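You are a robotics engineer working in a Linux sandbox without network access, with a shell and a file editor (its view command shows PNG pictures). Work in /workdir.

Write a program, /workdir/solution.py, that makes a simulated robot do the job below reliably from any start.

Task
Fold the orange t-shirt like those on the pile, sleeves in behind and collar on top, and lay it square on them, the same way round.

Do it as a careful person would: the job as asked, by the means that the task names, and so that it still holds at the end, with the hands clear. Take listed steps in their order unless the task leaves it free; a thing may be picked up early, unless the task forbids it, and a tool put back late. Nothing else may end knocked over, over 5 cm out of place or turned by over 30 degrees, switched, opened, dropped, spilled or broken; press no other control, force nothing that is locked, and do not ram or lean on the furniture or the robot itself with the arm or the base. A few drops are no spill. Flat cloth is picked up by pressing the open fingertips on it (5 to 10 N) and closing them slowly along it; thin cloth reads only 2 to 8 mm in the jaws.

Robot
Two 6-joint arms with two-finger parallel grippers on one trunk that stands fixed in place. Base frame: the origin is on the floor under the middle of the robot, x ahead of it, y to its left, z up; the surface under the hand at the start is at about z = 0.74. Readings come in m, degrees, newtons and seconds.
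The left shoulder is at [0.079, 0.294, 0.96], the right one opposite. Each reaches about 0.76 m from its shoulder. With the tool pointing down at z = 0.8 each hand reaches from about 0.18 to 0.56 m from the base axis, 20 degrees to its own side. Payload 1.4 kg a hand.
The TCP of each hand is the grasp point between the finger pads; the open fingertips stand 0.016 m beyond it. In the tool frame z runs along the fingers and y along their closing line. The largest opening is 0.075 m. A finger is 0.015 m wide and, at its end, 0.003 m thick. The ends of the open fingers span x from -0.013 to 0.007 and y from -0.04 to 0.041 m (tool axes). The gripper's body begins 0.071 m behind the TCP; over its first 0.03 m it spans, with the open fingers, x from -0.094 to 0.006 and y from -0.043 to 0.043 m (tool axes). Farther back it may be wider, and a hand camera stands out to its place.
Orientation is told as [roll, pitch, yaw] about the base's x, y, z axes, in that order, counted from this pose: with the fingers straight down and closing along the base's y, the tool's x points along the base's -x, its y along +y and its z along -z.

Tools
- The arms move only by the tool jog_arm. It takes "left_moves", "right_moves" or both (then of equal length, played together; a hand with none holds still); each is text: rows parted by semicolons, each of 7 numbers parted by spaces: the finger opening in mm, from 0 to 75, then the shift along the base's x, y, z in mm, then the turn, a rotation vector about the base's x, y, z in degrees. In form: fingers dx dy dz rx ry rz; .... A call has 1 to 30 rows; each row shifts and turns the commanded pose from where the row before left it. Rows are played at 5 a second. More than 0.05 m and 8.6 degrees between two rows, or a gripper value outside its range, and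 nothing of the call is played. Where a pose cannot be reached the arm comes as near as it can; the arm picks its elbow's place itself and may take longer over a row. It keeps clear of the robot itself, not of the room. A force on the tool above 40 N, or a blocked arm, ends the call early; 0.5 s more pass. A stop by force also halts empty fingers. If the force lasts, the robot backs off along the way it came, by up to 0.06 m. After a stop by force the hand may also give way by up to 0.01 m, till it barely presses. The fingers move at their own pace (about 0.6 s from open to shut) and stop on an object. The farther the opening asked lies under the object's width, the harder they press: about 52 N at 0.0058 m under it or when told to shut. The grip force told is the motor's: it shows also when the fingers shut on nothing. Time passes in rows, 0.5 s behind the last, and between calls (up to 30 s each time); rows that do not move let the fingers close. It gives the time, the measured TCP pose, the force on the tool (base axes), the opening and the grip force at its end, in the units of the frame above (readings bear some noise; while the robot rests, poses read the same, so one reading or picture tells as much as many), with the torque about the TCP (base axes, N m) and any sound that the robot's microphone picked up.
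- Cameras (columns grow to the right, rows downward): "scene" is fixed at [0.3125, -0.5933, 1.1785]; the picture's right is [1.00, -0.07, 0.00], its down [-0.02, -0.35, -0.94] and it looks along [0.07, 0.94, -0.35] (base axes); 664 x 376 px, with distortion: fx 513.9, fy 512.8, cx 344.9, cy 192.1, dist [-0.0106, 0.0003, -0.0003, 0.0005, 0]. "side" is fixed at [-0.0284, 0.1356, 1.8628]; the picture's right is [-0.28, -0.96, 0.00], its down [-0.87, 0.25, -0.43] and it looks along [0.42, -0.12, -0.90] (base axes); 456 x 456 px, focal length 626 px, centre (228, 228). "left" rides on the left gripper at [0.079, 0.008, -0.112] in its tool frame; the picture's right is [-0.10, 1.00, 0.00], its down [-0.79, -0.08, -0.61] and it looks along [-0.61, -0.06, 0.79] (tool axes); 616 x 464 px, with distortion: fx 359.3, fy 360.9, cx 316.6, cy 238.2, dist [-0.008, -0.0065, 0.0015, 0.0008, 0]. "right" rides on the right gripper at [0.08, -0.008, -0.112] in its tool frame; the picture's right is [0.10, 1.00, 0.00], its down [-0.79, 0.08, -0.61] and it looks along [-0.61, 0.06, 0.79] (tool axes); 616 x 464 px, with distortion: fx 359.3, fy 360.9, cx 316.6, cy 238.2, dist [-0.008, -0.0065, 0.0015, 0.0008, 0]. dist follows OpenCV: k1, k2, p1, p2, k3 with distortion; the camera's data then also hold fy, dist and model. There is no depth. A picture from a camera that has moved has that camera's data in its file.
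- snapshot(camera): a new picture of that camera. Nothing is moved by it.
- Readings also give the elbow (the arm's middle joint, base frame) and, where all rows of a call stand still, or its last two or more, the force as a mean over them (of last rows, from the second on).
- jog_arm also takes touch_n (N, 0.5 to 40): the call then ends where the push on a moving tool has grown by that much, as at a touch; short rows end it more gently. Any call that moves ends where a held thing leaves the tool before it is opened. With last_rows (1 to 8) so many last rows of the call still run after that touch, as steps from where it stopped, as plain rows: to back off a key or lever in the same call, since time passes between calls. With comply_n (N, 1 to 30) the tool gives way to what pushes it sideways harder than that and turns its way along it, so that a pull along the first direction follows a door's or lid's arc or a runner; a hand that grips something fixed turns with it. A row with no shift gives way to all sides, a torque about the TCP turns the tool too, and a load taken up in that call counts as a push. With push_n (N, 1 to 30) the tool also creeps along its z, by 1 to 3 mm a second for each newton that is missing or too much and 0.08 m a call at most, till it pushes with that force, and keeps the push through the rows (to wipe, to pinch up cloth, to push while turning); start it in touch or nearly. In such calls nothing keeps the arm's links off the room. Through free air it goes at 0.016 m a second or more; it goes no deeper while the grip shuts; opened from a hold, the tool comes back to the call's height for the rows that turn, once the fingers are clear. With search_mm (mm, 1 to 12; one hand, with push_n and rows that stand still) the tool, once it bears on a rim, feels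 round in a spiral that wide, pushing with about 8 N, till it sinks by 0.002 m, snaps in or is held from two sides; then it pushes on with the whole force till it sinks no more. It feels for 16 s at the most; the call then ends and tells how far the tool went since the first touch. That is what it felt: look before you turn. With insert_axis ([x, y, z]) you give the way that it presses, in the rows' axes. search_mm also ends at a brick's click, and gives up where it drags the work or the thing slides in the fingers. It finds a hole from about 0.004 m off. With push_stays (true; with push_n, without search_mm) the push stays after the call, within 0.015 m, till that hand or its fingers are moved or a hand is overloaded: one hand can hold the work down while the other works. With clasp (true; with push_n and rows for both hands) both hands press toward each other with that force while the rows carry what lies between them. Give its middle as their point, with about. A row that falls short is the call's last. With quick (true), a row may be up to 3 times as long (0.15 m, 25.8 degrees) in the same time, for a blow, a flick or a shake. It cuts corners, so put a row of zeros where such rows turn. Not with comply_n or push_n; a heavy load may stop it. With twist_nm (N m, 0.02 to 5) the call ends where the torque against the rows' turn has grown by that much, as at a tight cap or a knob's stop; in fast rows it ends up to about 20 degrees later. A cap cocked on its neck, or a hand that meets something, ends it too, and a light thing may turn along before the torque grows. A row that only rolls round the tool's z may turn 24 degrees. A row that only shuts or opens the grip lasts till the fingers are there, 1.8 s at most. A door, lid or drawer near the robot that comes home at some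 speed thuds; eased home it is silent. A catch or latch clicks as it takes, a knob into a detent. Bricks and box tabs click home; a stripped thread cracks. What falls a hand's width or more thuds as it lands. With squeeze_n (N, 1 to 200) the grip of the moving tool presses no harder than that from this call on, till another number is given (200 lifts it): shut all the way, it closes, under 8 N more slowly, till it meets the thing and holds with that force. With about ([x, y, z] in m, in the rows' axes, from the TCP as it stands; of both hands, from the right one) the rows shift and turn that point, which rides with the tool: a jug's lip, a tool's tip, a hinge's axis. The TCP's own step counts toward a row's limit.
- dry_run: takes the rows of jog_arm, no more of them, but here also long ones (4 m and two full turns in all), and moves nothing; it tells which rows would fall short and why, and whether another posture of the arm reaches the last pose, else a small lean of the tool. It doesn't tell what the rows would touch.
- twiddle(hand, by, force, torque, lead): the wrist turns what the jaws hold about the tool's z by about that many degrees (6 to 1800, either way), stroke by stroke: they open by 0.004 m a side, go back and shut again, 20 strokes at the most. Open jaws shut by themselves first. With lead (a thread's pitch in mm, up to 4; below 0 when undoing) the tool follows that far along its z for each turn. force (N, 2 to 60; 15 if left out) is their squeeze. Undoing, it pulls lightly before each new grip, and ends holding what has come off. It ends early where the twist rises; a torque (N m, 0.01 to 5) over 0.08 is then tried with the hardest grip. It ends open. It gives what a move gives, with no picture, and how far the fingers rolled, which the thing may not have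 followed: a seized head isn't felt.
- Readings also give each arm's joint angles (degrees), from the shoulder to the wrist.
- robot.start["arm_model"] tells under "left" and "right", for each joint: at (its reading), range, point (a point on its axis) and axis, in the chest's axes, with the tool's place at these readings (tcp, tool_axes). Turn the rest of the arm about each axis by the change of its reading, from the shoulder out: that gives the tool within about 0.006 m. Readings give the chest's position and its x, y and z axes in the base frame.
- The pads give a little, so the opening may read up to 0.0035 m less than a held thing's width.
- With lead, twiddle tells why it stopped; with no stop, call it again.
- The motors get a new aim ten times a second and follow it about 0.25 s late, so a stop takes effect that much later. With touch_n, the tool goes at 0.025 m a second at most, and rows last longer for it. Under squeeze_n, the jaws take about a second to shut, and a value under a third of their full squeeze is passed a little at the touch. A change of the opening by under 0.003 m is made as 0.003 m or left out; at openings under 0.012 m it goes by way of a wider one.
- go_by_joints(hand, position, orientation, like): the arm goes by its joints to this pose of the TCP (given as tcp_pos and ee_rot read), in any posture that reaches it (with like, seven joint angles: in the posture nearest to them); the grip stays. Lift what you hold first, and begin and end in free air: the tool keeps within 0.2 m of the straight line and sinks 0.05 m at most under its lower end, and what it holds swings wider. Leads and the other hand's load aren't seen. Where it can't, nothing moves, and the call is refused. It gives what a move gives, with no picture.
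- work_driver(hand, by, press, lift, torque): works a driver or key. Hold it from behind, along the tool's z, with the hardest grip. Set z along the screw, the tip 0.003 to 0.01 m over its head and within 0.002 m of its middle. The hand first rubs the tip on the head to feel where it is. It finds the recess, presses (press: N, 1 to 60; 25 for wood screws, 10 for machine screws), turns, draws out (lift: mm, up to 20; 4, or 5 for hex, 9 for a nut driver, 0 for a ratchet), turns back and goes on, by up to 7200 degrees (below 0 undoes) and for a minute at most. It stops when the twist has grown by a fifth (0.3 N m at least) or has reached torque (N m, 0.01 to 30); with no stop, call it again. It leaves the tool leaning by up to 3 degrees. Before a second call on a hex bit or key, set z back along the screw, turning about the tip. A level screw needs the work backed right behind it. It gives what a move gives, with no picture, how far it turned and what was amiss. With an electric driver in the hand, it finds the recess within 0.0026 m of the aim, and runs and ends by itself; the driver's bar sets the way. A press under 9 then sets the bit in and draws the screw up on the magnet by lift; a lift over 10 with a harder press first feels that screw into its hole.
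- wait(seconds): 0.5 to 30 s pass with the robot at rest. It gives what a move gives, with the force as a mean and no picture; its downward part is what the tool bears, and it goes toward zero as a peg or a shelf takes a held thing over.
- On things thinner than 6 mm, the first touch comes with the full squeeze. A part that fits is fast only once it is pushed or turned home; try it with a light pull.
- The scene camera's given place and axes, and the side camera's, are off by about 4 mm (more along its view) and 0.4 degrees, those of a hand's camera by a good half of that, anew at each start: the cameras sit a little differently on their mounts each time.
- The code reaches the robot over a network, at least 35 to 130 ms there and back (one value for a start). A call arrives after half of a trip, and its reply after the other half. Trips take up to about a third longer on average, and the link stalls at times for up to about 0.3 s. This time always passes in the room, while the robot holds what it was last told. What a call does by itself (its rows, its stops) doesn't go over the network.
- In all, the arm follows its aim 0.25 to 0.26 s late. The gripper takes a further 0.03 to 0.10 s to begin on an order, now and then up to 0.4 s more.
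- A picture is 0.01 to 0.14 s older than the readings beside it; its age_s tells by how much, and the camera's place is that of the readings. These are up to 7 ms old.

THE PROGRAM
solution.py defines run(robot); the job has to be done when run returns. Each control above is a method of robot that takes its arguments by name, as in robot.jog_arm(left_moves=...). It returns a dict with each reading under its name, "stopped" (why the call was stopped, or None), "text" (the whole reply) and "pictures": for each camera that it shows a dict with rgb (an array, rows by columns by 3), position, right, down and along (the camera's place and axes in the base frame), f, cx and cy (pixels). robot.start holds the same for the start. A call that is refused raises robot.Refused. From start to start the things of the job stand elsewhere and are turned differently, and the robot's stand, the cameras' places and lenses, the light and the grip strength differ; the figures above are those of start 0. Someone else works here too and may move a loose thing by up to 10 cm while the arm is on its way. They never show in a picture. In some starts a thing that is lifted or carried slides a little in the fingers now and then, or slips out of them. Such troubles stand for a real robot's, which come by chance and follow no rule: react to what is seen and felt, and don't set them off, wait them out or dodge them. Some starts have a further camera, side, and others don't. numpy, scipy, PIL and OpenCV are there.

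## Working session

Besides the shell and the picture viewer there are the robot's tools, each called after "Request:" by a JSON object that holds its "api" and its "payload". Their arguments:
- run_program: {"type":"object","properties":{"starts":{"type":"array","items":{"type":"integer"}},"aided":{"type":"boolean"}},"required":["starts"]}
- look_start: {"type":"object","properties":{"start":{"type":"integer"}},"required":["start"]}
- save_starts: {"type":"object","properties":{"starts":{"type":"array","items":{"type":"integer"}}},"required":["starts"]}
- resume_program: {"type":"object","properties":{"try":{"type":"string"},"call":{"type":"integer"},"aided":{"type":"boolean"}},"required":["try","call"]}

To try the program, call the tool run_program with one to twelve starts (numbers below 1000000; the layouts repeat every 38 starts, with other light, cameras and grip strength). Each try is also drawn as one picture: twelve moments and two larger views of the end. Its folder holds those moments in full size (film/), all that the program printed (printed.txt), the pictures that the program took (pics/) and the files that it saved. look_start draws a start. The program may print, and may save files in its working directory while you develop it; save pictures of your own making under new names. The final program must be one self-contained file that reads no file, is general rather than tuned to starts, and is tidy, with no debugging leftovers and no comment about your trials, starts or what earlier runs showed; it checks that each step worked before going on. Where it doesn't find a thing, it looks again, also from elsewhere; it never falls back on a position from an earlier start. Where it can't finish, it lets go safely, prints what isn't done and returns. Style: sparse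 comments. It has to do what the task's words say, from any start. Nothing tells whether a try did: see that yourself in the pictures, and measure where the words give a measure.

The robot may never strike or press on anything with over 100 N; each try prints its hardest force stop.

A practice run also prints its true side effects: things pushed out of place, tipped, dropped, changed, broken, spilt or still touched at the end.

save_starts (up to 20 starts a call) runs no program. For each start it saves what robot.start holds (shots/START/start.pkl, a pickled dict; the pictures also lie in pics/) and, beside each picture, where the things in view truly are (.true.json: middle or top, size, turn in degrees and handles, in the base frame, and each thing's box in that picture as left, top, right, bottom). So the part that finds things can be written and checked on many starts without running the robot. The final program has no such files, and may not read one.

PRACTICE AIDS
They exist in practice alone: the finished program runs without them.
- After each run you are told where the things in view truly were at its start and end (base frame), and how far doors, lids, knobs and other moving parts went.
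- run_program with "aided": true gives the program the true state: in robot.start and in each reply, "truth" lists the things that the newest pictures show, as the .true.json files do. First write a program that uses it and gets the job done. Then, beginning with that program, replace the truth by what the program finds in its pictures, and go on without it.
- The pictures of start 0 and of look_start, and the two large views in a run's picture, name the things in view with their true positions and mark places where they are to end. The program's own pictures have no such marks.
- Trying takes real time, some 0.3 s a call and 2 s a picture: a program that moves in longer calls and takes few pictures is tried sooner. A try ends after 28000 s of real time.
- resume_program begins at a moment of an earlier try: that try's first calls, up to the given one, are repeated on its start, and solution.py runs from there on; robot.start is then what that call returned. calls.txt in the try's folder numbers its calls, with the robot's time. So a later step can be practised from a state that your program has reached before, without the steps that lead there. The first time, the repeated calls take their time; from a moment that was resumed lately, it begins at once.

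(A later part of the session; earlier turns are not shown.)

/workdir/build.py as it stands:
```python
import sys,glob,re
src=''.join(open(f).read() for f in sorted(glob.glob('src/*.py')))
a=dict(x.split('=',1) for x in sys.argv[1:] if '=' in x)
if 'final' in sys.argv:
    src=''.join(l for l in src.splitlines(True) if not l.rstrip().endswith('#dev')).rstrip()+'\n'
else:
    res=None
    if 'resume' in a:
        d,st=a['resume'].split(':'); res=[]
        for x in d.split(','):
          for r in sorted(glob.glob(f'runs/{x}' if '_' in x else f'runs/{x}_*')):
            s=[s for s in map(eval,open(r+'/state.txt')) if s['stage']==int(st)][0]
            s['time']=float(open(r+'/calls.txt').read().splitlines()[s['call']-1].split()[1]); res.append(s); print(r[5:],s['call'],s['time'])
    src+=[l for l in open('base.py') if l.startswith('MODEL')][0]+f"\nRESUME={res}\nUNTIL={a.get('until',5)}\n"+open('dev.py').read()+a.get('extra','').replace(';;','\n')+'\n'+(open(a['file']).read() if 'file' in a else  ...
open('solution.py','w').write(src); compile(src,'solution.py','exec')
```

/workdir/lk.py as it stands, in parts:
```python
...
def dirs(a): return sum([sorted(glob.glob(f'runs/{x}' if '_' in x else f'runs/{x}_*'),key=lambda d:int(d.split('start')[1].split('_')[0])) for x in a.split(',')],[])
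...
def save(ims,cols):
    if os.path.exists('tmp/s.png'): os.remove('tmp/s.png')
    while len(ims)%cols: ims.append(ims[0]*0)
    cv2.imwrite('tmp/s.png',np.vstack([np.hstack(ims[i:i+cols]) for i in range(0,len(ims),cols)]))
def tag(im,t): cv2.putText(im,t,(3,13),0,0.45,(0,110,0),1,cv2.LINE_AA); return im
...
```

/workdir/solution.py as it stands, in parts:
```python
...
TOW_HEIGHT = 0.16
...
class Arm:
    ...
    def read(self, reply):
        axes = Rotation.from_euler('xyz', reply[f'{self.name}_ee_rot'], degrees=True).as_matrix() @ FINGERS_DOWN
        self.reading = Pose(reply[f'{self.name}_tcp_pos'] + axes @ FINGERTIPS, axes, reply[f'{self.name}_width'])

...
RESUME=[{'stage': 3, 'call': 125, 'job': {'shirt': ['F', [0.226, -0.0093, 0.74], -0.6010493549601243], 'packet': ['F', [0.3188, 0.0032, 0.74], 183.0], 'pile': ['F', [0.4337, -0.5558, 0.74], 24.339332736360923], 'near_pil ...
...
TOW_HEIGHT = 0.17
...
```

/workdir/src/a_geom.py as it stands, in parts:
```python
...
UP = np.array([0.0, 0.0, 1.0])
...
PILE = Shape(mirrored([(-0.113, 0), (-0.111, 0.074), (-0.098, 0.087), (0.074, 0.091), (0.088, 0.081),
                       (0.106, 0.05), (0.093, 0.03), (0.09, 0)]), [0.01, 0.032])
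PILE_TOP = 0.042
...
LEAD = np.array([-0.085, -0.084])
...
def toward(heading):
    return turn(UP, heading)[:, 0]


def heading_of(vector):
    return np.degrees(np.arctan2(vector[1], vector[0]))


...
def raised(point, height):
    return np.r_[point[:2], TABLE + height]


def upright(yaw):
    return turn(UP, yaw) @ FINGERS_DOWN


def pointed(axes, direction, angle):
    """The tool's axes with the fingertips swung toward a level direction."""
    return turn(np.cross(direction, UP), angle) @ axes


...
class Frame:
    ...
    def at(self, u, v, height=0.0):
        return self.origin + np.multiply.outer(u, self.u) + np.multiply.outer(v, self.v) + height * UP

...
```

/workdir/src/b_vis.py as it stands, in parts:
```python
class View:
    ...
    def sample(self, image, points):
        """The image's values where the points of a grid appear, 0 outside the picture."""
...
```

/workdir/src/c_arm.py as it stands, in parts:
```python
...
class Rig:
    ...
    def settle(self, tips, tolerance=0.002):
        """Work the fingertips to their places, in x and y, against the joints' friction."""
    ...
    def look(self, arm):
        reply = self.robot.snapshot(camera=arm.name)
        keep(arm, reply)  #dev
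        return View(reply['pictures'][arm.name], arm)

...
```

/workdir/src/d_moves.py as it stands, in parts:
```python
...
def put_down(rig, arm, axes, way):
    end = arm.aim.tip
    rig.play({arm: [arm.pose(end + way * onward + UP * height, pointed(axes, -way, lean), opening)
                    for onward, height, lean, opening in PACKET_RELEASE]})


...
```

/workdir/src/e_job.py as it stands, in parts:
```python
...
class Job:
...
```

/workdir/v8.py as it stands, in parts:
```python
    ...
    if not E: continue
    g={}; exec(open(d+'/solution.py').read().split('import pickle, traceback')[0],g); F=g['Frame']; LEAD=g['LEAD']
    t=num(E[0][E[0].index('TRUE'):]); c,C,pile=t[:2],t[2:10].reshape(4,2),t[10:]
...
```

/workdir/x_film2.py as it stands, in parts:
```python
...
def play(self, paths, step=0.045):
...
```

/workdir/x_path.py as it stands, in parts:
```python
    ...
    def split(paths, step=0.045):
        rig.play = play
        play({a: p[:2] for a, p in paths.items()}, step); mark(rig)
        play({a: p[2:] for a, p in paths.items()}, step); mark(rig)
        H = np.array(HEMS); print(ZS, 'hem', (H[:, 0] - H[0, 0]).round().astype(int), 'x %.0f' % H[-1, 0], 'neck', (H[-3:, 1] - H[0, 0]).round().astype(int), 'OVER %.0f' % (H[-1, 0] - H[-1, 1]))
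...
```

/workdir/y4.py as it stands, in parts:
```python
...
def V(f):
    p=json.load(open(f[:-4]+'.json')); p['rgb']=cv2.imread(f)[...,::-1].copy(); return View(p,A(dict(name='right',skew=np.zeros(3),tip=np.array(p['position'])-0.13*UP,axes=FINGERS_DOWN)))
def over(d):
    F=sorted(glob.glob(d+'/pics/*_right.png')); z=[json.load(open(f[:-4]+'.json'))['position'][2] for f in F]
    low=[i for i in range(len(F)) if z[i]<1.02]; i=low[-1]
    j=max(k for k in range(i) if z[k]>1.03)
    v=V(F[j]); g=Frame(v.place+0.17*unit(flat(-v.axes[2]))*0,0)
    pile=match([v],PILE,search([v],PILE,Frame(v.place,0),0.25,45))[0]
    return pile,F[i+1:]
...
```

View /workdir/tmp/s.png

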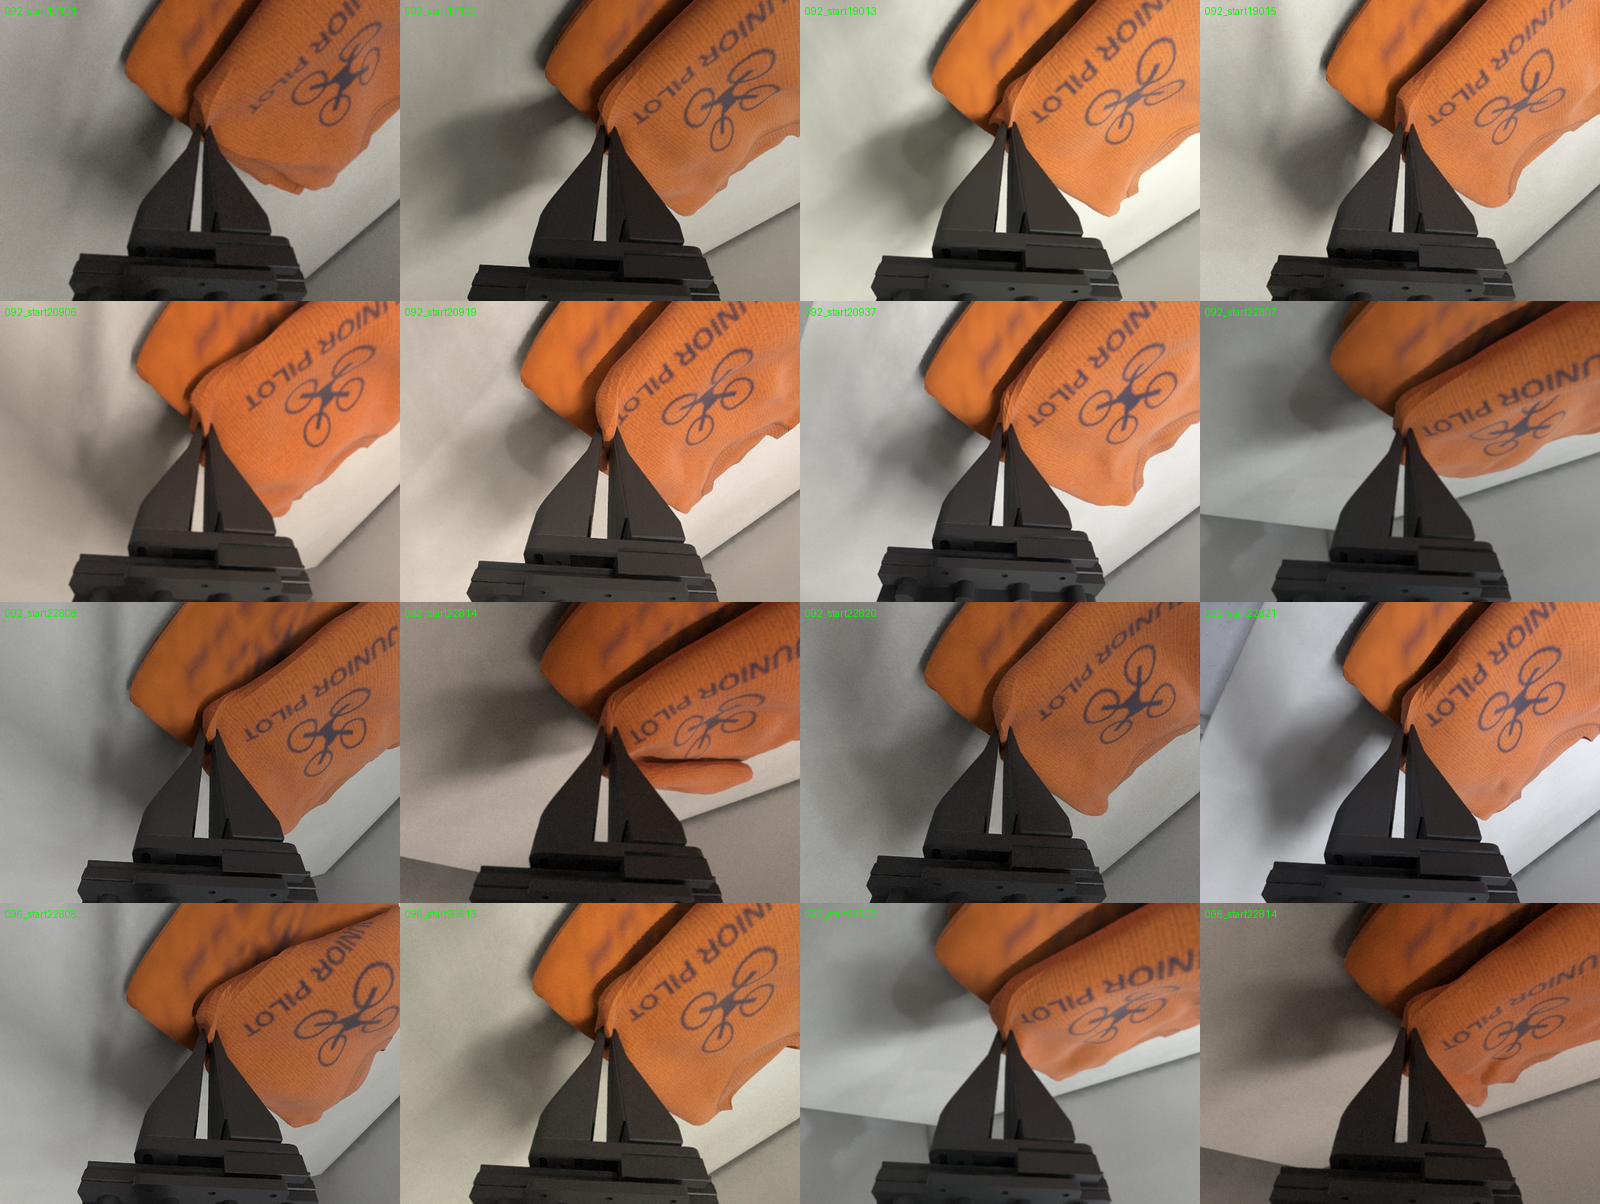

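```bash
cd /workdir && grep -n " tow " runs/092_start22814/log.txt | cut -c1-150; grep -n "goal\|close" runs/092_start22814/log.txt | tail -3| cut -c1-150;  cat runs/092_start22814/state.txt | sed -n 4p; sed -n 4p runs/096_start22808/state.txt; sed -n '150,158p' runs/092_start22814/calls.txt; sed -n '140,145p' runs/096_start22808/calls.txt
cat > x_relay.py <<'E'
RESUME[0]['stage'] = 3
def stack(self):
    rig, arm, pile = self.rig, self.rig.right, self.near_pile
    arm.command = arm.reading._replace(opening=0)
    way = toward(pile.yaw - 3.3 + heading_of(LEAD))
    end = raised(arm.tip, PILE_TOP + 0.016)
    def pose(tip):
        return arm.pose(tip, pointed(upright(heading_of(way) + 90), -way, 20), 0)
    rig.play({arm: [pose(end - way * b + UP * h) for b, h in UPS]}, 0.02)
    rig.look(arm)
    rig.play({arm: [pose(end - way * b + UP * h) for b, h in DOWNS]}, 0.02)
    rig.settle({arm: end}, 0.004)
    rig.look(arm)
    put_down(rig, arm, upright(heading_of(way) + 90), way)
Job.stack = stack
E
cat > rb.sh <<'E'
#!/bin/bash
# rb.sh run call extra
python3 build.py resume=$1:4 file=${4:-x_relay.py} "extra=RESUME[0]['call']=$2;;$3"
E
chmod +x rb.sh
```

```text
159:153 230.2 tow stack r [0.535 -0.344 0.910] err [-4 -2  4] [  9 -16  26] F [-9  2 -4] w 0.0044
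160:154 236.2 tow stack r [0.409 -0.651 0.798] err [3 5 8] [ 15 -12 -25] F [-3  5  0] w 0.0042
161:155 236.9 settle tow r [0.407 -0.656 0.798] err [5 6 9] [ 15 -12 -24] F [-6 10  0] w 0.0042
162:157 240.1 put_down tow r [0.394 -0.683 0.888] err [ 7 -5 -4] [ -6 -15 -24] F [ 3 -4  2] w 0.0256
8:# edge 0.190 goal <0.230 0.000 2.0>
149:# close <0.434 -0.556 24.2> 0.960 err [-1.4 -1.7  0.2]
158:# goal <0.459 -0.542 20.9>
{'stage': 4, 'call': 157, 'job': {'shirt': ['F', [0.226, -0.0093, 0.74], -0.6010493549601243], 'packet': ['F', [0.3599, -0.0648, 0.74], 97.75], 'pile': ['F', [0.4344, -0.5526, 0.74], 24.11903936430113], 'near_pile': ['F', [0.4344, -0.5561, 0.74], 24.189945567426175], 'table_edge': 0.18974818565967358, 'packet_length': 0.20821566717658221, 'packet_width': 0.1858333505920568}, 'skew': [[0.27, -0.63, -0.58], [3.2, 2.01, 1.03]]}
{'stage': 4, 'call': 144, 'job': {'shirt': ['F', [0.2332, -0.0122, 0.74], 0.7227062847530774], 'packet': ['F', [0.3633, -0.0633, 0.74], 115.875], 'pile': ['F', [0.4886, -0.4574, 0.74], -28.484087255367943], 'near_pile': ['F', [0.488, -0.4579, 0.74], -28.094666993653956], 'table_edge': 0.17051768798732636, 'packet_length': 0.20937395357505434, 'packet_width': 0.18217098595773276}, 'skew': [[-0.07, 0.29, -3.11], [2.08, 1.62, 0.37]]}
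150 220.0 s snapshot
151 222.7 s jog_arm
152 223.4 s jog_arm
153 230.2 s jog_arm
154 236.2 s jog_arm
155 236.9 s jog_arm
156 237.0 s snapshot
157 240.1 s jog_arm
158 242.7 s jog_arm
140 222.0 s jog_arm
141 223.8 s jog_arm
142 224.6 s jog_arm
143 224.8 s snapshot
144 227.2 s jog_arm
145 229.8 s jog_arm
```

```bash
cd /workdir && ./rb.sh 092_start22814 155 "UPS=[(0.03,0.04),(0.08,0.11),(0.12,0.165),(0.12,0.165)];;DOWNS=[(0.085,0.145),(0.035,0.07),(0.015,0.03),(0,0),(0,0)]"
```

```text
092_start22814 157 240.1
```

Request:
{"api": "resume_program", "payload": {"try": "092_start22814", "call": 155, "aided": true}}

```text
start 22814: the program ran to its end; ended at 283 s after 27 calls; force stops 0; side effects: none; picture: runs/099_start22814/film.png
truly, at the start (base frame, m): orange t-shirt middle [0.456, -0.115, 0.742], its own corners (two of the hem, then the upper outer ends) [[0.226, -0.283, 0.742], [0.223, 0.05, 0.742], [0.569, 0.138, 0.743], [0.573, -0.366, 0.743]], the middle of its top edge [0.659, -0.114, 0.742], 100% lying open; folded orange t-shirt middle [0.435, -0.554, 0.771], turned -66.0 degrees; folded orange t-shirt middle [0.442, -0.547, 0.75], turned -69.0 degrees
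truly, at the end (base frame, m): orange t-shirt middle [0.427, -0.572, 0.794], its own corners (two of the hem, then the upper outer ends) [[0.518, -0.524, 0.79], [0.533, -0.563, 0.791], [0.431, -0.523, 0.791], [0.468, -0.596, 0.794]], the middle of its top edge [0.525, -0.534, 0.79], 28% lying open; folded orange t-shirt middle [0.437, -0.555, 0.771], turned -66.0 degrees; folded orange t-shirt middle [0.444, -0.547, 0.75], turned -69.0 degrees
```

```bash
cd /workdir && ./rb.sh 096_start22808 142 "UPS=[(0.03,0.04),(0.08,0.11),(0.12,0.165),(0.12,0.165)];;DOWNS=[(0.085,0.145),(0.035,0.07),(0.015,0.03),(0,0),(0,0)]"
```

```text
096_start22808 144 227.2
```

Request:
{"api": "resume_program", "payload": {"try": "096_start22808", "call": 142, "aided": true}}

```text
start 22808: the program ran to its end; ended at 276 s after 30 calls; force stops 0; side effects: none; picture: runs/100_start22808/film.png
truly, at the start (base frame, m): orange t-shirt middle [0.487, 0.027, 0.742], its own corners (two of the hem, then the upper outer ends) [[0.33, -0.211, 0.742], [0.211, 0.1, 0.742], [0.503, 0.303, 0.743], [0.684, -0.167, 0.743]], the middle of its top edge [0.676, 0.1, 0.742], 100% lying open; folded orange t-shirt middle [0.48, -0.455, 0.771], turned -118.0 degrees; folded orange t-shirt middle [0.489, -0.451, 0.75], turned -121.0 degrees
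truly, at the end (base frame, m): orange t-shirt middle [0.472, -0.448, 0.796], its own corners (two of the hem, then the upper outer ends) [[0.558, -0.504, 0.792], [0.526, -0.523, 0.79], [0.488, -0.437, 0.79], [0.496, -0.469, 0.797]], the middle of its top edge [0.575, -0.493, 0.795], 28% lying open; folded orange t-shirt middle [0.479, -0.454, 0.771], turned -117.0 degrees; folded orange t-shirt middle [0.489, -0.452, 0.75], turned -121.0 degrees
```

```bash
cd /workdir; cat > strip.py <<'E'
import sys,glob
from PIL import Image, ImageDraw
n=int(sys.argv[1])
fs=[]
for run in sys.argv[2:]:
    for d in sorted(glob.glob(f'runs/{run}*')):
        f=sorted(glob.glob(f'{d}/pics/*.png'))[-n:]
        fs+=f+[None]*(-len(f)%4)
W,H=400,301; C=4
im=Image.new('RGB',(C*W,((len(fs)+C-1)//C)*H))
for i,f in enumerate(fs):
    if not f: continue
    p=Image.open(f).resize((W,H),Image.LANCZOS); ImageDraw.Draw(p).text((5,5),f[5:].replace('/pics',''),fill=(0,255,0))
    im.paste(p,((i%C)*W,(i//C)*H))
im.save('tmp/s.png')
E
cat runs/099*/printed.txt runs/100*/printed.txt; python3 strip.py 8 099 100
```

```text
(no output)
```

View /workdir/tmp/s.png

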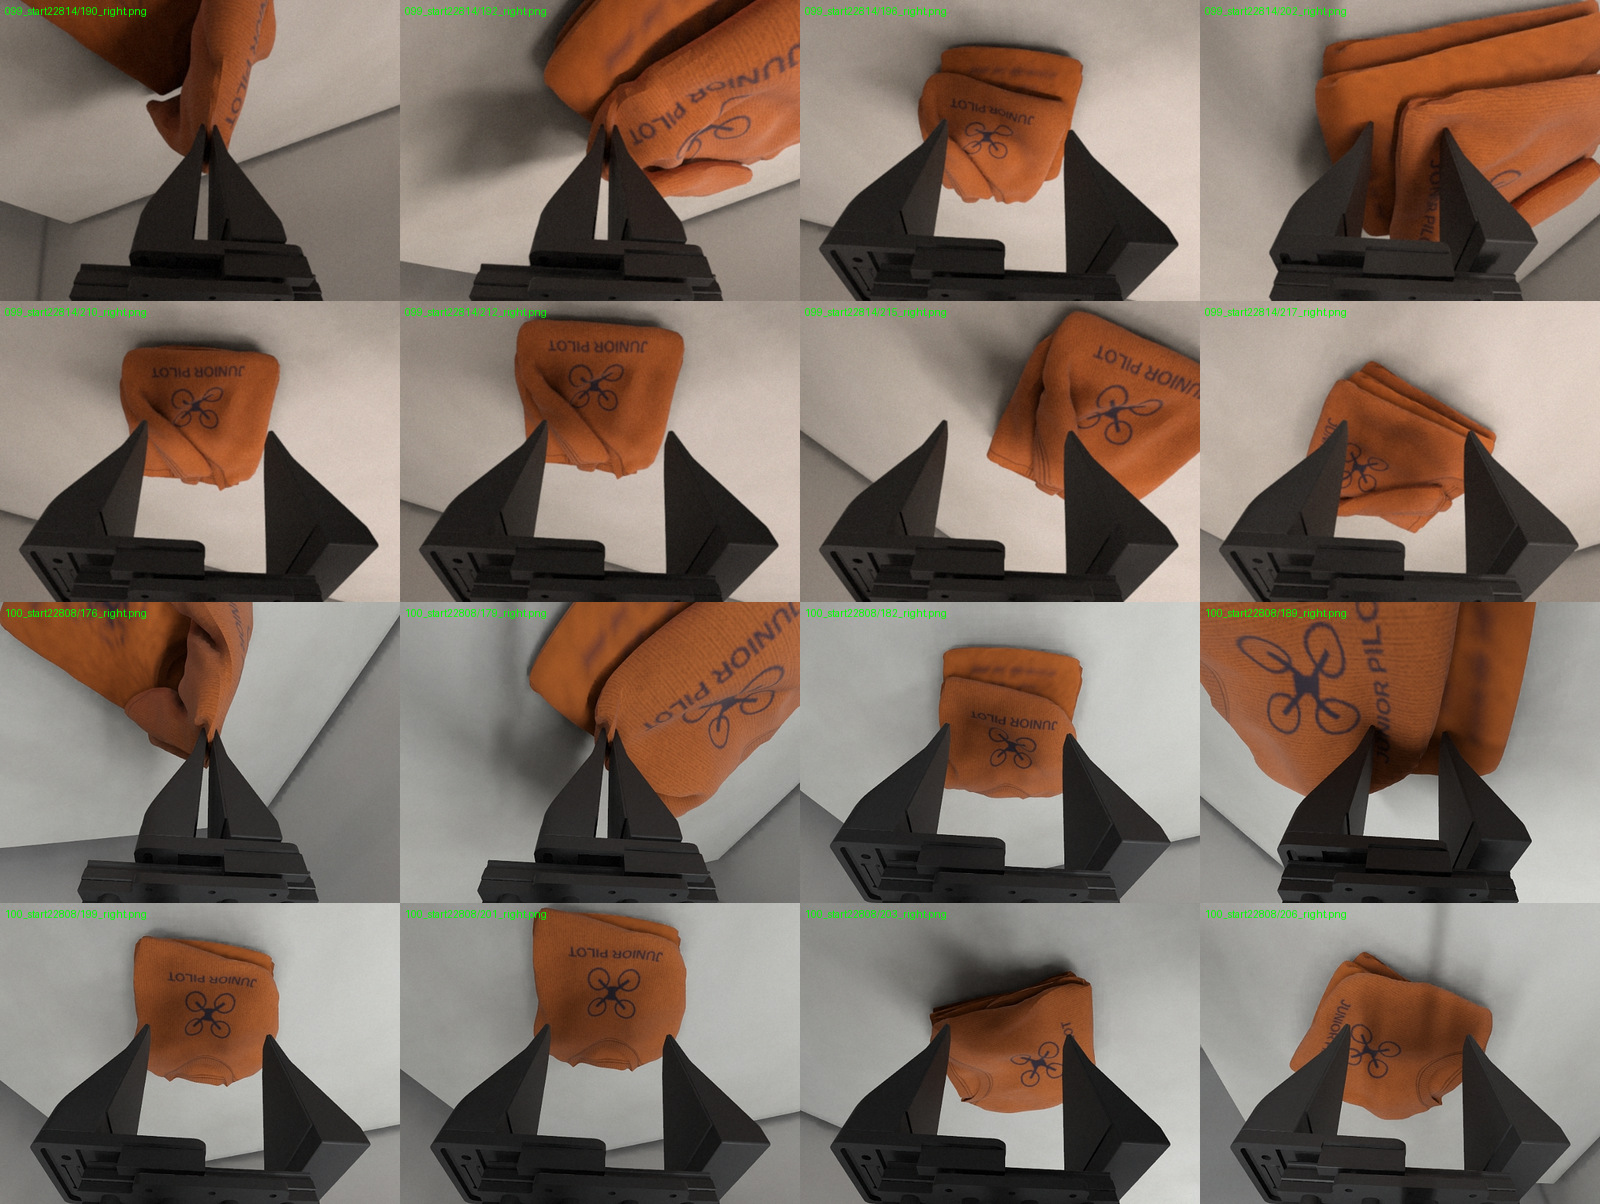

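```bash
cd /workdir && cp final_095.py solution.py; cat y4.py; cat top1.py; cat z7.py; python3 strip.py 4 097_start28506 097_start28507 097_start28505; tail -14 runs/097_start28506/calls.txt
```

```text
# fold_edge on the pictures over the pile of final-build runs (skew unknown, taken as 0)
from lk import *
def V(f):
    p=json.load(open(f[:-4]+'.json')); p['rgb']=cv2.imread(f)[...,::-1].copy(); return View(p,A(dict(name='right',skew=np.zeros(3),tip=np.array(p['position'])-0.13*UP,axes=FINGERS_DOWN)))
def over(d):
    F=sorted(glob.glob(d+'/pics/*_right.png')); z=[json.load(open(f[:-4]+'.json'))['position'][2] for f in F]
    low=[i for i in range(len(F)) if z[i]<1.02]; i=low[-1]
    j=max(k for k in range(i) if z[k]>1.03)
    v=V(F[j]); g=Frame(v.place+0.17*unit(flat(-v.axes[2]))*0,0)
    pile=match([v],PILE,search([v],PILE,Frame(v.place,0),0.25,45))[0]
    return pile,F[i+1:]
if __name__=='__main__':
  for d in dirs(sys.argv[1]):
    pile,F=over(d); out=[]
    for f in F:
        v=V(f); fold,c=v.fold_edge(pile); l,r=v.sides(fold); m=pile.local(fold.at(HALF_LENGTH,(l-r)/2))*1000
        out.append('u %3.0f v %3.0f yaw %3.0f c %.2f W %.0f'%(*m,fold.yaw-pile.yaw,c,(l+r)*1000))
    print(d[5:].replace('_start',':'),' | '.join(out))
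from u1 import *
ims=[]
for d in dirs(sys.argv[1]):
    s,f,est,L=truth(d); k=kept(d)[-3]
    im,px=rect(view(k),est,0.058)
    cv2.polylines(im,[px(est.at(*PILE.outline.T))],True,(255,0,0),1)
    ims.append(tag(im,d[14:]))
save(ims,4)
from lk import *
import re
np.set_printoptions(precision=0,suppress=True,linewidth=220)
num=lambda s:np.array(re.findall(r'-?\d+\.?\d*',s),float)
R=[]
for d in dirs(sys.argv[1]):
    A=open(d+'/log.txt').read().splitlines(); L=[l[2:] for l in A if l.startswith('#')]; K=kept(d)
    S={int(l.split()[1]):eval(l[l.index('{'):]) for l in L if l.startswith('STAGE')}
    calls={int(l.split()[1]):int(l.split()[3]) for l in L if l.startswith('STAGE')}
    H=num([l for l in L if l.startswith('held')][-1]); F=Frame(np.r_[H[:2],0],H[2]); U=lambda p:F.local(np.array(p))[...,0]*1000
    k=[k for k in K if calls[2]<k['n']<=calls[3]]; sh=lambda k:[t for t in k['truth'] if 'own_corners' in t][0]
    # ... corner r, peek r, corner l, peek l, hem r, hem l, survey r, survey l
    c0,pl,hm,en=sh(k[-8]),sh(k[-5]),sh(k[-4]),sh(k[-1])
    hem=lambda t:U(t['own_corners'][:2]).mean(); fold=lambda t:U(t['corners']).max()
    rel=[l for l in A if 'bring_over fold_half' in l][-2:]; 
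    hx=[k[-4]['tip'],k[-3]['tip']]
    edge=num([l for l in L if l.startswith('edge')][-1])[0]
    mh=num([l for l in L if l.startswith('hem')][-1])[0]*1000
    r=np.r_[hem(en)-U(en['neck']),H[0]*1000,edge*1000,hem(c0),U(c0['neck']),(H[3]+H[5])*500,hem(hm),mh,U(hx).mean(),np.mean(hx,0)[2]*1000-740,U(hm['neck']),fold(hm),hem(en),U(en['neck']),fold(en),np.sort(U(en['corners']))[2]]
    R.append(r); print(d[5:].replace('_start',':').ljust(10),'over',r[:1],'x0 edge',r[1:3],'hem neck held',r[3:6],'| hem meas hand z neck fold',r[6:12],'| hem neck fold',r[12:])
R=np.array(R); print(R.mean(0),R.std(0),sep='\n'); print(np.round(np.corrcoef(R.T)[0]*100))
144 241.4 s jog_arm
145 241.5 s snapshot
146 245.1 s jog_arm
147 246.1 s jog_arm
148 246.9 s jog_arm
149 250.0 s jog_arm
150 253.0 s jog_arm
151 253.8 s jog_arm
152 257.2 s jog_arm
153 258.2 s jog_arm
154 265.6 s jog_arm
155 269.1 s jog_arm
156 269.2 s snapshot
157 271.9 s jog_arm
```

View /workdir/tmp/s.png

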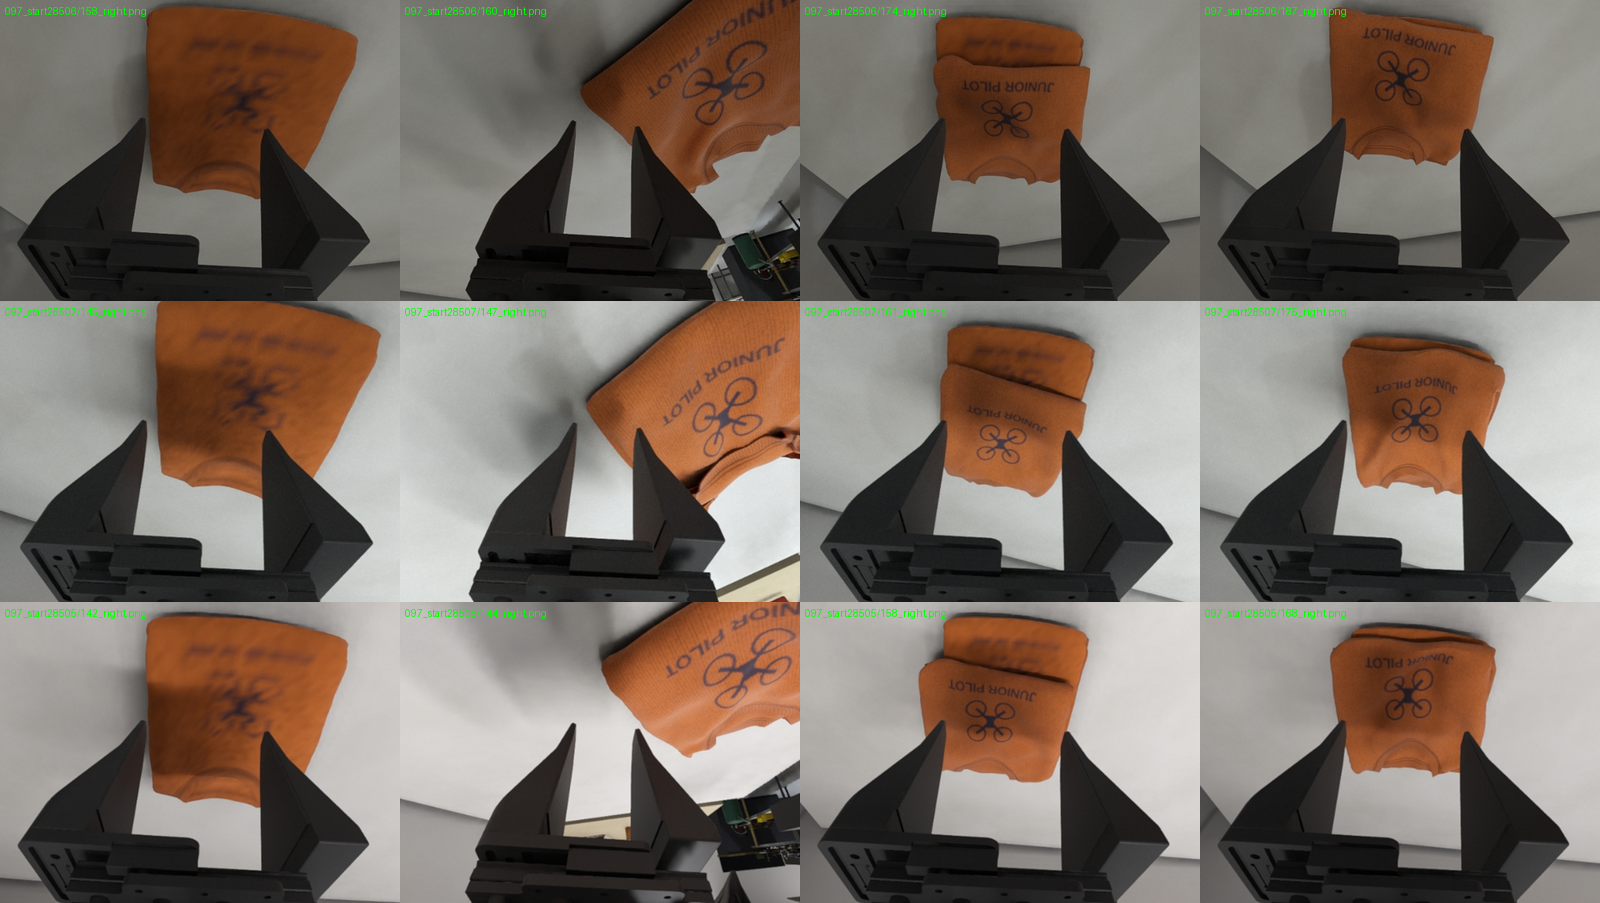

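```bash
cd /workdir && python3 y4.py 097; python3 y4.py 095; python3 y4.py 094; cat lk.py
```

```text
097:28500 u  31 v  -7 yaw  -4 c 0.32 W 187 | u  -9 v  -1 yaw  -0 c 0.27 W 186
097:28502 u  34 v  -3 yaw  -4 c 0.35 W 194 | u  -2 v  -0 yaw   0 c 0.23 W 188
097:28503 u  33 v  -5 yaw  -2 c 0.36 W 200 | u  -7 v  -5 yaw  -2 c 0.19 W 196
097:28504 u  33 v  10 yaw   0 c 0.34 W 193 | u -12 v  -3 yaw  -0 c 0.12 W 191
097:28505 u  45 v -16 yaw  -6 c 0.37 W 199 | u   3 v   2 yaw   2 c 0.28 W 199
097:28506 u  28 v  12 yaw   4 c 0.26 W 194 | u -17 v  -8 yaw  -1 c 0.14 W 194
097:28507 u  36 v -12 yaw -11 c 0.37 W 186 | u -10 v   9 yaw   6 c 0.19 W 185
097:28508 u  38 v -12 yaw -16 c 0.34 W 183 | u -12 v   2 yaw   4 c 0.14 W 187
097:28509 u  47 v -14 yaw -16 c 0.35 W 197 | u  -5 v   3 yaw  -0 c 0.13 W 190
097:28510 u  39 v -15 yaw  -8 c 0.38 W 176 | u  -5 v   0 yaw  -2 c 0.19 W 178
097:28511 u  26 v  -1 yaw  -6 c 0.34 W 188 | u -11 v  -2 yaw  -1 c 0.13 W 192
097:28512 u  39 v -19 yaw -12 c 0.34 W 196 | u -18 v   1 yaw  -1 c 0.12 W 192
095:26601 u  23 v   1 yaw  -2 c 0.35 W 188 | u -17 v   1 yaw  -1 c 0.13 W 188
095:26613 u  39 v  -9 yaw -19 c 0.31 W 198 | u -14 v  -8 yaw  -2 c 0.13 W 180
095:26624 u  32 v  -1 yaw -10 c 0.32 W 191 | u -10 v  -3 yaw  -2 c 0.13 W 188
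095:26625 u  29 v   3 yaw   2 c 0.37 W 190 | u  -8 v  -6 yaw  -3 c 0.13 W 186
095:26626 u  28 v  -5 yaw   4 c 0.36 W 207 | u  -4 v  -7 yaw   1 c 0.32 W 202
095:26627 u  31 v -14 yaw  -6 c 0.37 W 198 | u -20 v  -1 yaw   0 c 0.14 W 202
095:26629 u  43 v -18 yaw -14 c 0.35 W 196 | u  -6 v  -2 yaw   2 c 0.28 W 193
095:26630 u  42 v -15 yaw -13 c 0.37 W 192 | u  -5 v   6 yaw  -0 c 0.24 W 192
095:26631 u  25 v  -0 yaw  -1 c 0.38 W 194 | u  -5 v  -4 yaw   0 c 0.33 W 194
095:26633 u  28 v -19 yaw -10 c 0.35 W 192 | u -14 v   3 yaw  -1 c 0.14 W 196
095:26634 u  37 v -10 yaw  -4 c 0.38 W 182 | u  -6 v   4 yaw   2 c 0.26 W 188
095:26637 u  48 v -17 yaw -16 c 0.34 W 210 | u -12 v  -2 yaw   5 c 0.13 W 201
094:24700 u  21 v -11 yaw  -6 c 0.32 W 198 | u -19 v  -1 yaw  -0 c 0.15 W 194
094:24701 u  23 v  -3 yaw   0 c 0.36 W 196 | u -15 v  -5 yaw  -2 c 0.13 W 191
094:24706 u  28 v  -5 yaw  -4 c 0.27 W 200 | u -13 v  -0 yaw  -1 c 0.13 W 194
094:24707 u  29 v -25 yaw -10 c 0.36 W 199 | u  -8 v   1 yaw   2 c 0.22 W 204
094:24708 u  28 v  -0 yaw  -0 c 0.24 W 186 | u  -5 v  -3 yaw  -0 c 0.19 W 182
094:24711 u  19 v  -9 yaw  -6 c 0.30 W 206 | u   0 v   1 yaw  -1 c 0.23 W 205
094:24713 u  26 v   3 yaw  -8 c 0.37 W 188 | u -14 v   3 yaw  -0 c 0.14 W 182
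094:24714 u  27 v -16 yaw  -8 c 0.38 W 200 | u  -9 v   2 yaw   4 c 0.22 W 201
094:24722 u  33 v  -9 yaw  -8 c 0.36 W 194 | u -15 v   2 yaw  -1 c 0.13 W 184
094:24723 u  27 v  10 yaw  -2 c 0.31 W 184 | u  -8 v  -5 yaw  -2 c 0.18 W 187
094:24724 u  29 v  -4 yaw  -8 c 0.31 W 188 | u  -5 v   0 yaw  -1 c 0.22 W 188
094:24737 u  25 v  10 yaw  -2 c 0.35 W 196 | u  -7 v  -7 yaw  -1 c 0.29 W 192
# rectified mosaics of kept hand views:  python3 lk.py RUN cols "selector" "x=,y=,res=,h="
import sys,glob,pickle,json,os
exec(open('src/a_geom.py').read()); exec(open('src/b_vis.py').read())
exec(open('src/c_arm.py').read())
class A(Arm):
    def __init__(s,k): s.name=k['name']; s.side=1 if s.name=='left' else -1; s.base=np.array([0.06,0.3*s.side,0.74]); s.skew=k['skew']; s.doubt=1; s.reading=Pose(k.get('rtip',k['tip']),k['axes'],0)
def dirs(a): return sum([sorted(glob.glob(f'runs/{x}' if '_' in x else f'runs/{x}_*'),key=lambda d:int(d.split('start')[1].split('_')[0])) for x in a.split(',')],[])
def kept(d):
    K=pickle.load(open(d+'/kept.pkl','rb')); F=[f for f in sorted(glob.glob(d+'/pics/*.png')) if f[-8:-4] in('left','ight') and '/000_' not in f][-len(K):]
    for k,f in zip(K,F): k['file']=f
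    return K
def view(k):
    p=json.load(open(k['file'][:-4]+'.json')); p['rgb']=cv2.imread(k['file'])[...,::-1].copy(); v=View(p,A(k)); v.k=k; return v
def surveys(K): return [(a,b) for a,b in zip(K,K[1:]) if a['name']=='right' and b['name']=='left' and b['n']==a['n']+1 and a['tip'][2]>0.9]
def mosaic(vs,x=(0.72,0.16),y=(0.32,-0.32),res=0.002,h=0.004):
    X,Y=np.meshgrid(np.arange(*x,-res),np.arange(*y,-res),indexing='ij'); P=np.stack([X,Y,X*0+TABLE+h],-1); mid=np.mean([v.reading.tip[1] for v in vs])
    w=np.array([np.abs(v.sample(v.label,P))*(2+v.arm.side*np.sign(Y-mid))+0.01*v.sample(v.rgb,P).max(2)/255 for v in vs]).argmax(0)
    return np.take_along_axis(np.array([v.sample(v.rgb,P) for v in vs]),w[None,...,None],0)[0][...,::-1].copy()
def save(ims,cols):
    if os.path.exists('tmp/s.png'): os.remove('tmp/s.png')
    while len(ims)%cols: ims.append(ims[0]*0)
    cv2.imwrite('tmp/s.png',np.vstack([np.hstack(ims[i:i+cols]) for i in range(0,len(ims),cols)]))
def tag(im,t): cv2.putText(im,t,(3,13),0,0.45,(0,110,0),1,cv2.LINE_AA); return im
if __name__=='__main__':
    a=sys.argv[1:]; kw=eval('dict('+(a[3] if len(a)>3 else '')+')'); ims=[]
    for d in dirs(a[0]):
        S=surveys(kept(d))
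        for p in eval('S'+a[2]): ims.append(tag(mosaic([view(k) for k in p],**kw),f"{d[14:]} #{p[0]['n']}"))
    save(ims,int(a[1]))
```

```bash
cd /workdir && cat > top2.py <<'E'
from y4 import *
ims=[]
for d in dirs(sys.argv[1]):
    pile,F=over(d); v=V(F[-1]); res=0.0008
    U,W=np.meshgrid(np.arange(0.15,-0.15,-res),np.arange(0.14,-0.14,-res),indexing='ij')
    im=v.sample(v.rgb,pile.at(U,W,0.056))[...,::-1].copy()
    px=lambda uv:np.round(np.c_[(0.14-uv[:,1])/res,(0.15-uv[:,0])/res]).astype(np.int32)
    cv2.polylines(im,[px(PILE.outline)],True,(255,0,0),1)
    cv2.polylines(im,[px(np.array([[-.138,-.116],[-.138,.116],[.131,.116],[.131,-.116]]))],True,(0,160,0),1)
    ims.append(tag(im,d[14:]))
save(ims,4)
E
python3 top2.py 097
```

```text
(no output)
```

View /workdir/tmp/s.png

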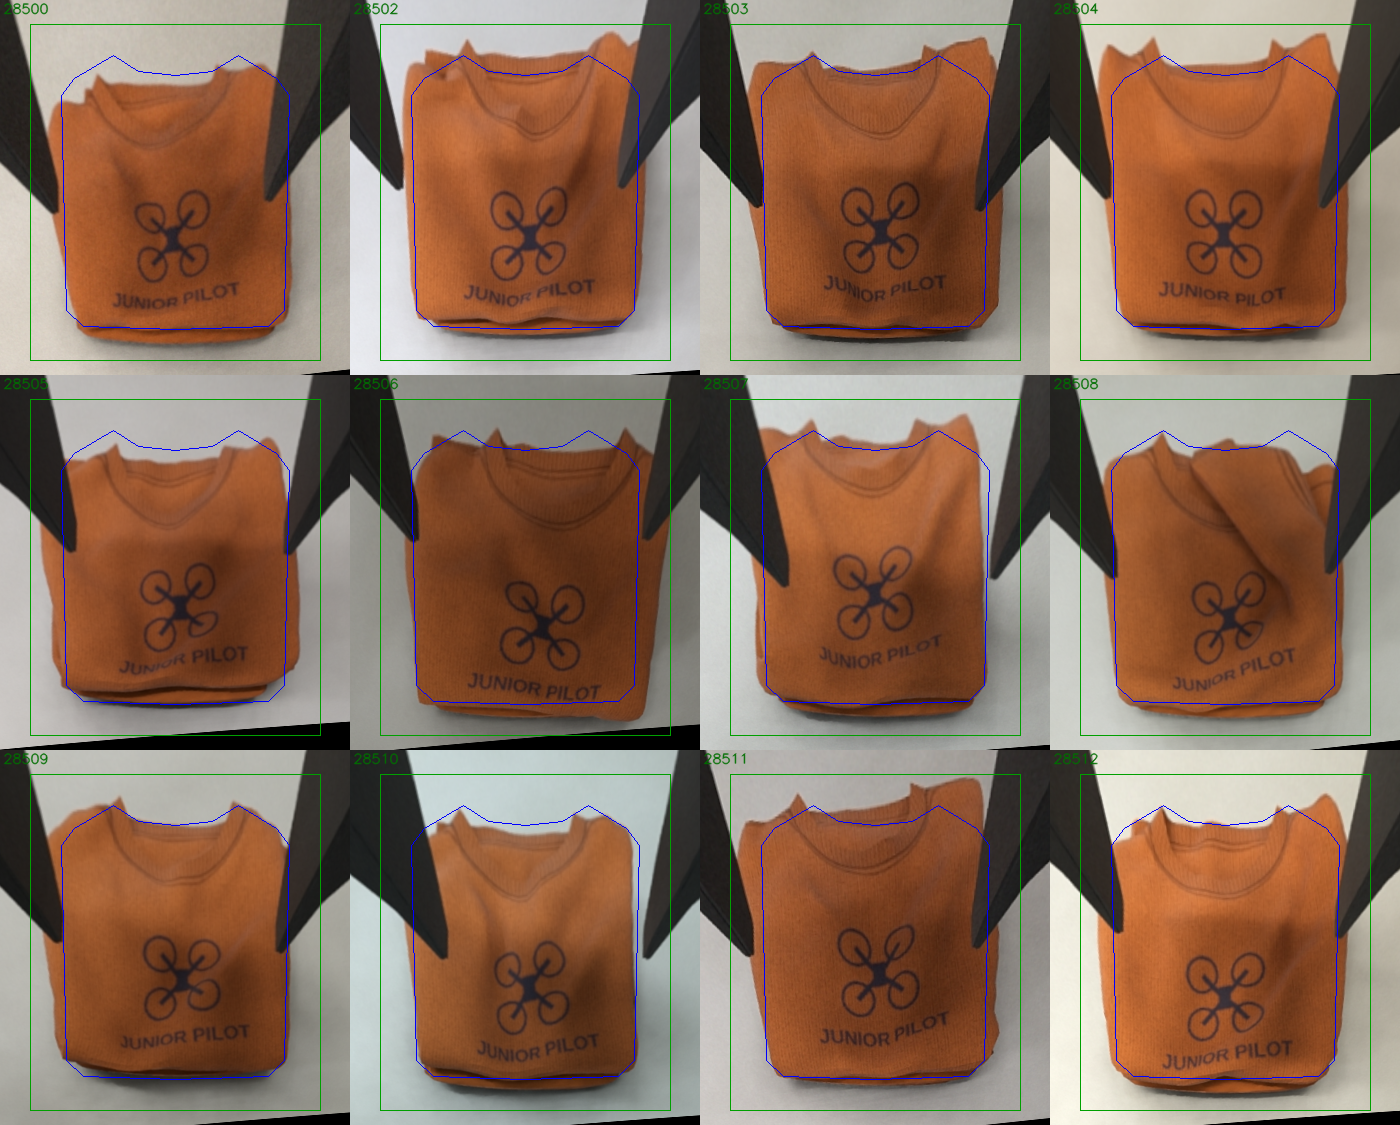

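```bash
cd /workdir && cat > rz.py <<'E'
from lk import *
import re
for r in sys.argv[1:]:
    rows=[]
    for d in dirs(r):
        if not os.path.exists(d+'/log.txt'): continue
        L=[l[2:] for l in open(d+'/log.txt') if l.startswith('# STAGE')]
        S={int(l.split()[1]):eval(l[l.index('{'):]) for l in L}
        if 4 not in S or not S[4]: continue
        e=[l for l in open(d+'/log.txt') if l.startswith('# END')]
        z5=eval(e[0][6:e[0].index('}')+1])['top_z'] if e else np.nan
        rows.append([(S[3]['top_z']-.74)*1000 if 3 in S and S[3] else np.nan,(z5-.782)*1000])
    if rows:
        s=open(d+'/solution.py').read(); h=re.findall(r'^TOW_HEIGHT = (.*)',s,re.M)
        rows=np.array(rows); print(r,h,'before',rows[:,0].round().tolist(),'\n      end',rows[:,1].round().tolist(),np.nanmean(rows,0).round(1))
E
python3 rz.py $(ls runs | cut -c1-3 | sort -u | awk '$1>=65') 2>&1 | grep -v Warn | cut -c1-170
```

```text
  rows=np.array(rows); print(r,h,'before',rows[:,0].round().tolist(),'\n      end',rows[:,1].round().tolist(),np.nanmean(rows,0).round(1))
074 ['0.14'] before [42.0, 41.0, 39.0, 40.0, 39.0, 37.0] 
      end [32.0, 37.0, 32.0, 39.0, 43.0, 37.0] [39.7 36.7]
075 ['0.14'] before [nan] 
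      end [nan] [nan nan]
076 ['0.14'] before [nan] 
      end [nan] [nan nan]
077 ['0.14'] before [nan] 
      end [nan] [nan nan]
078 ['0.14'] before [nan] 
      end [nan] [nan nan]
079 ['0.14'] before [nan] 
      end [nan] [nan nan]
080 ['0.17'] before [38.0, 34.0, 39.0, 37.0, 36.0, 37.0, 43.0, 36.0, 43.0, 37.0, 38.0, 36.0] 
      end [38.0, 31.0, 36.0, 31.0, 34.0, 33.0, 36.0, 33.0, 37.0, 37.0, 34.0, 34.0] [37.8 34.5]
082 ['0.17'] before [37.0, 40.0, 40.0, 43.0, 36.0, 41.0, 37.0, 40.0, 44.0, 38.0, 45.0, 41.0] 
      end [35.0, 37.0, 39.0, 42.0, 34.0, 34.0, 36.0, 40.0, 31.0, 42.0, 33.0, 33.0] [40.2 36.3]
092 ['0.17'] before [41.0, 37.0, 37.0, 40.0, 40.0, 39.0, 39.0, 38.0, 33.0, 35.0, 35.0, 38.0] 
      end [33.0, 35.0, 37.0, 37.0, 34.0, 38.0, 34.0, 35.0, 38.0, 39.0, 36.0, 39.0] [37.7 36.2]
093 ['0.17'] before [nan] 
      end [nan] [nan nan]
096 ['0.16'] before [32.0, 48.0, 41.0, 40.0, 36.0, 36.0, 35.0, 55.0, 38.0, 39.0, 47.0, 64.0] 
      end [33.0, 44.0, 43.0, 33.0, 39.0, 33.0, 32.0, 34.0, 35.0, 34.0, 32.0, 33.0] [42.6 35.4]
098 ['0.16', '0.17'] before [nan] 
      end [nan] [nan nan]
099 ['0.16'] before [nan] 
      end [46.0] [nan 46.]
100 ['0.16'] before [nan] 
      end [42.0] [nan 42.]
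```

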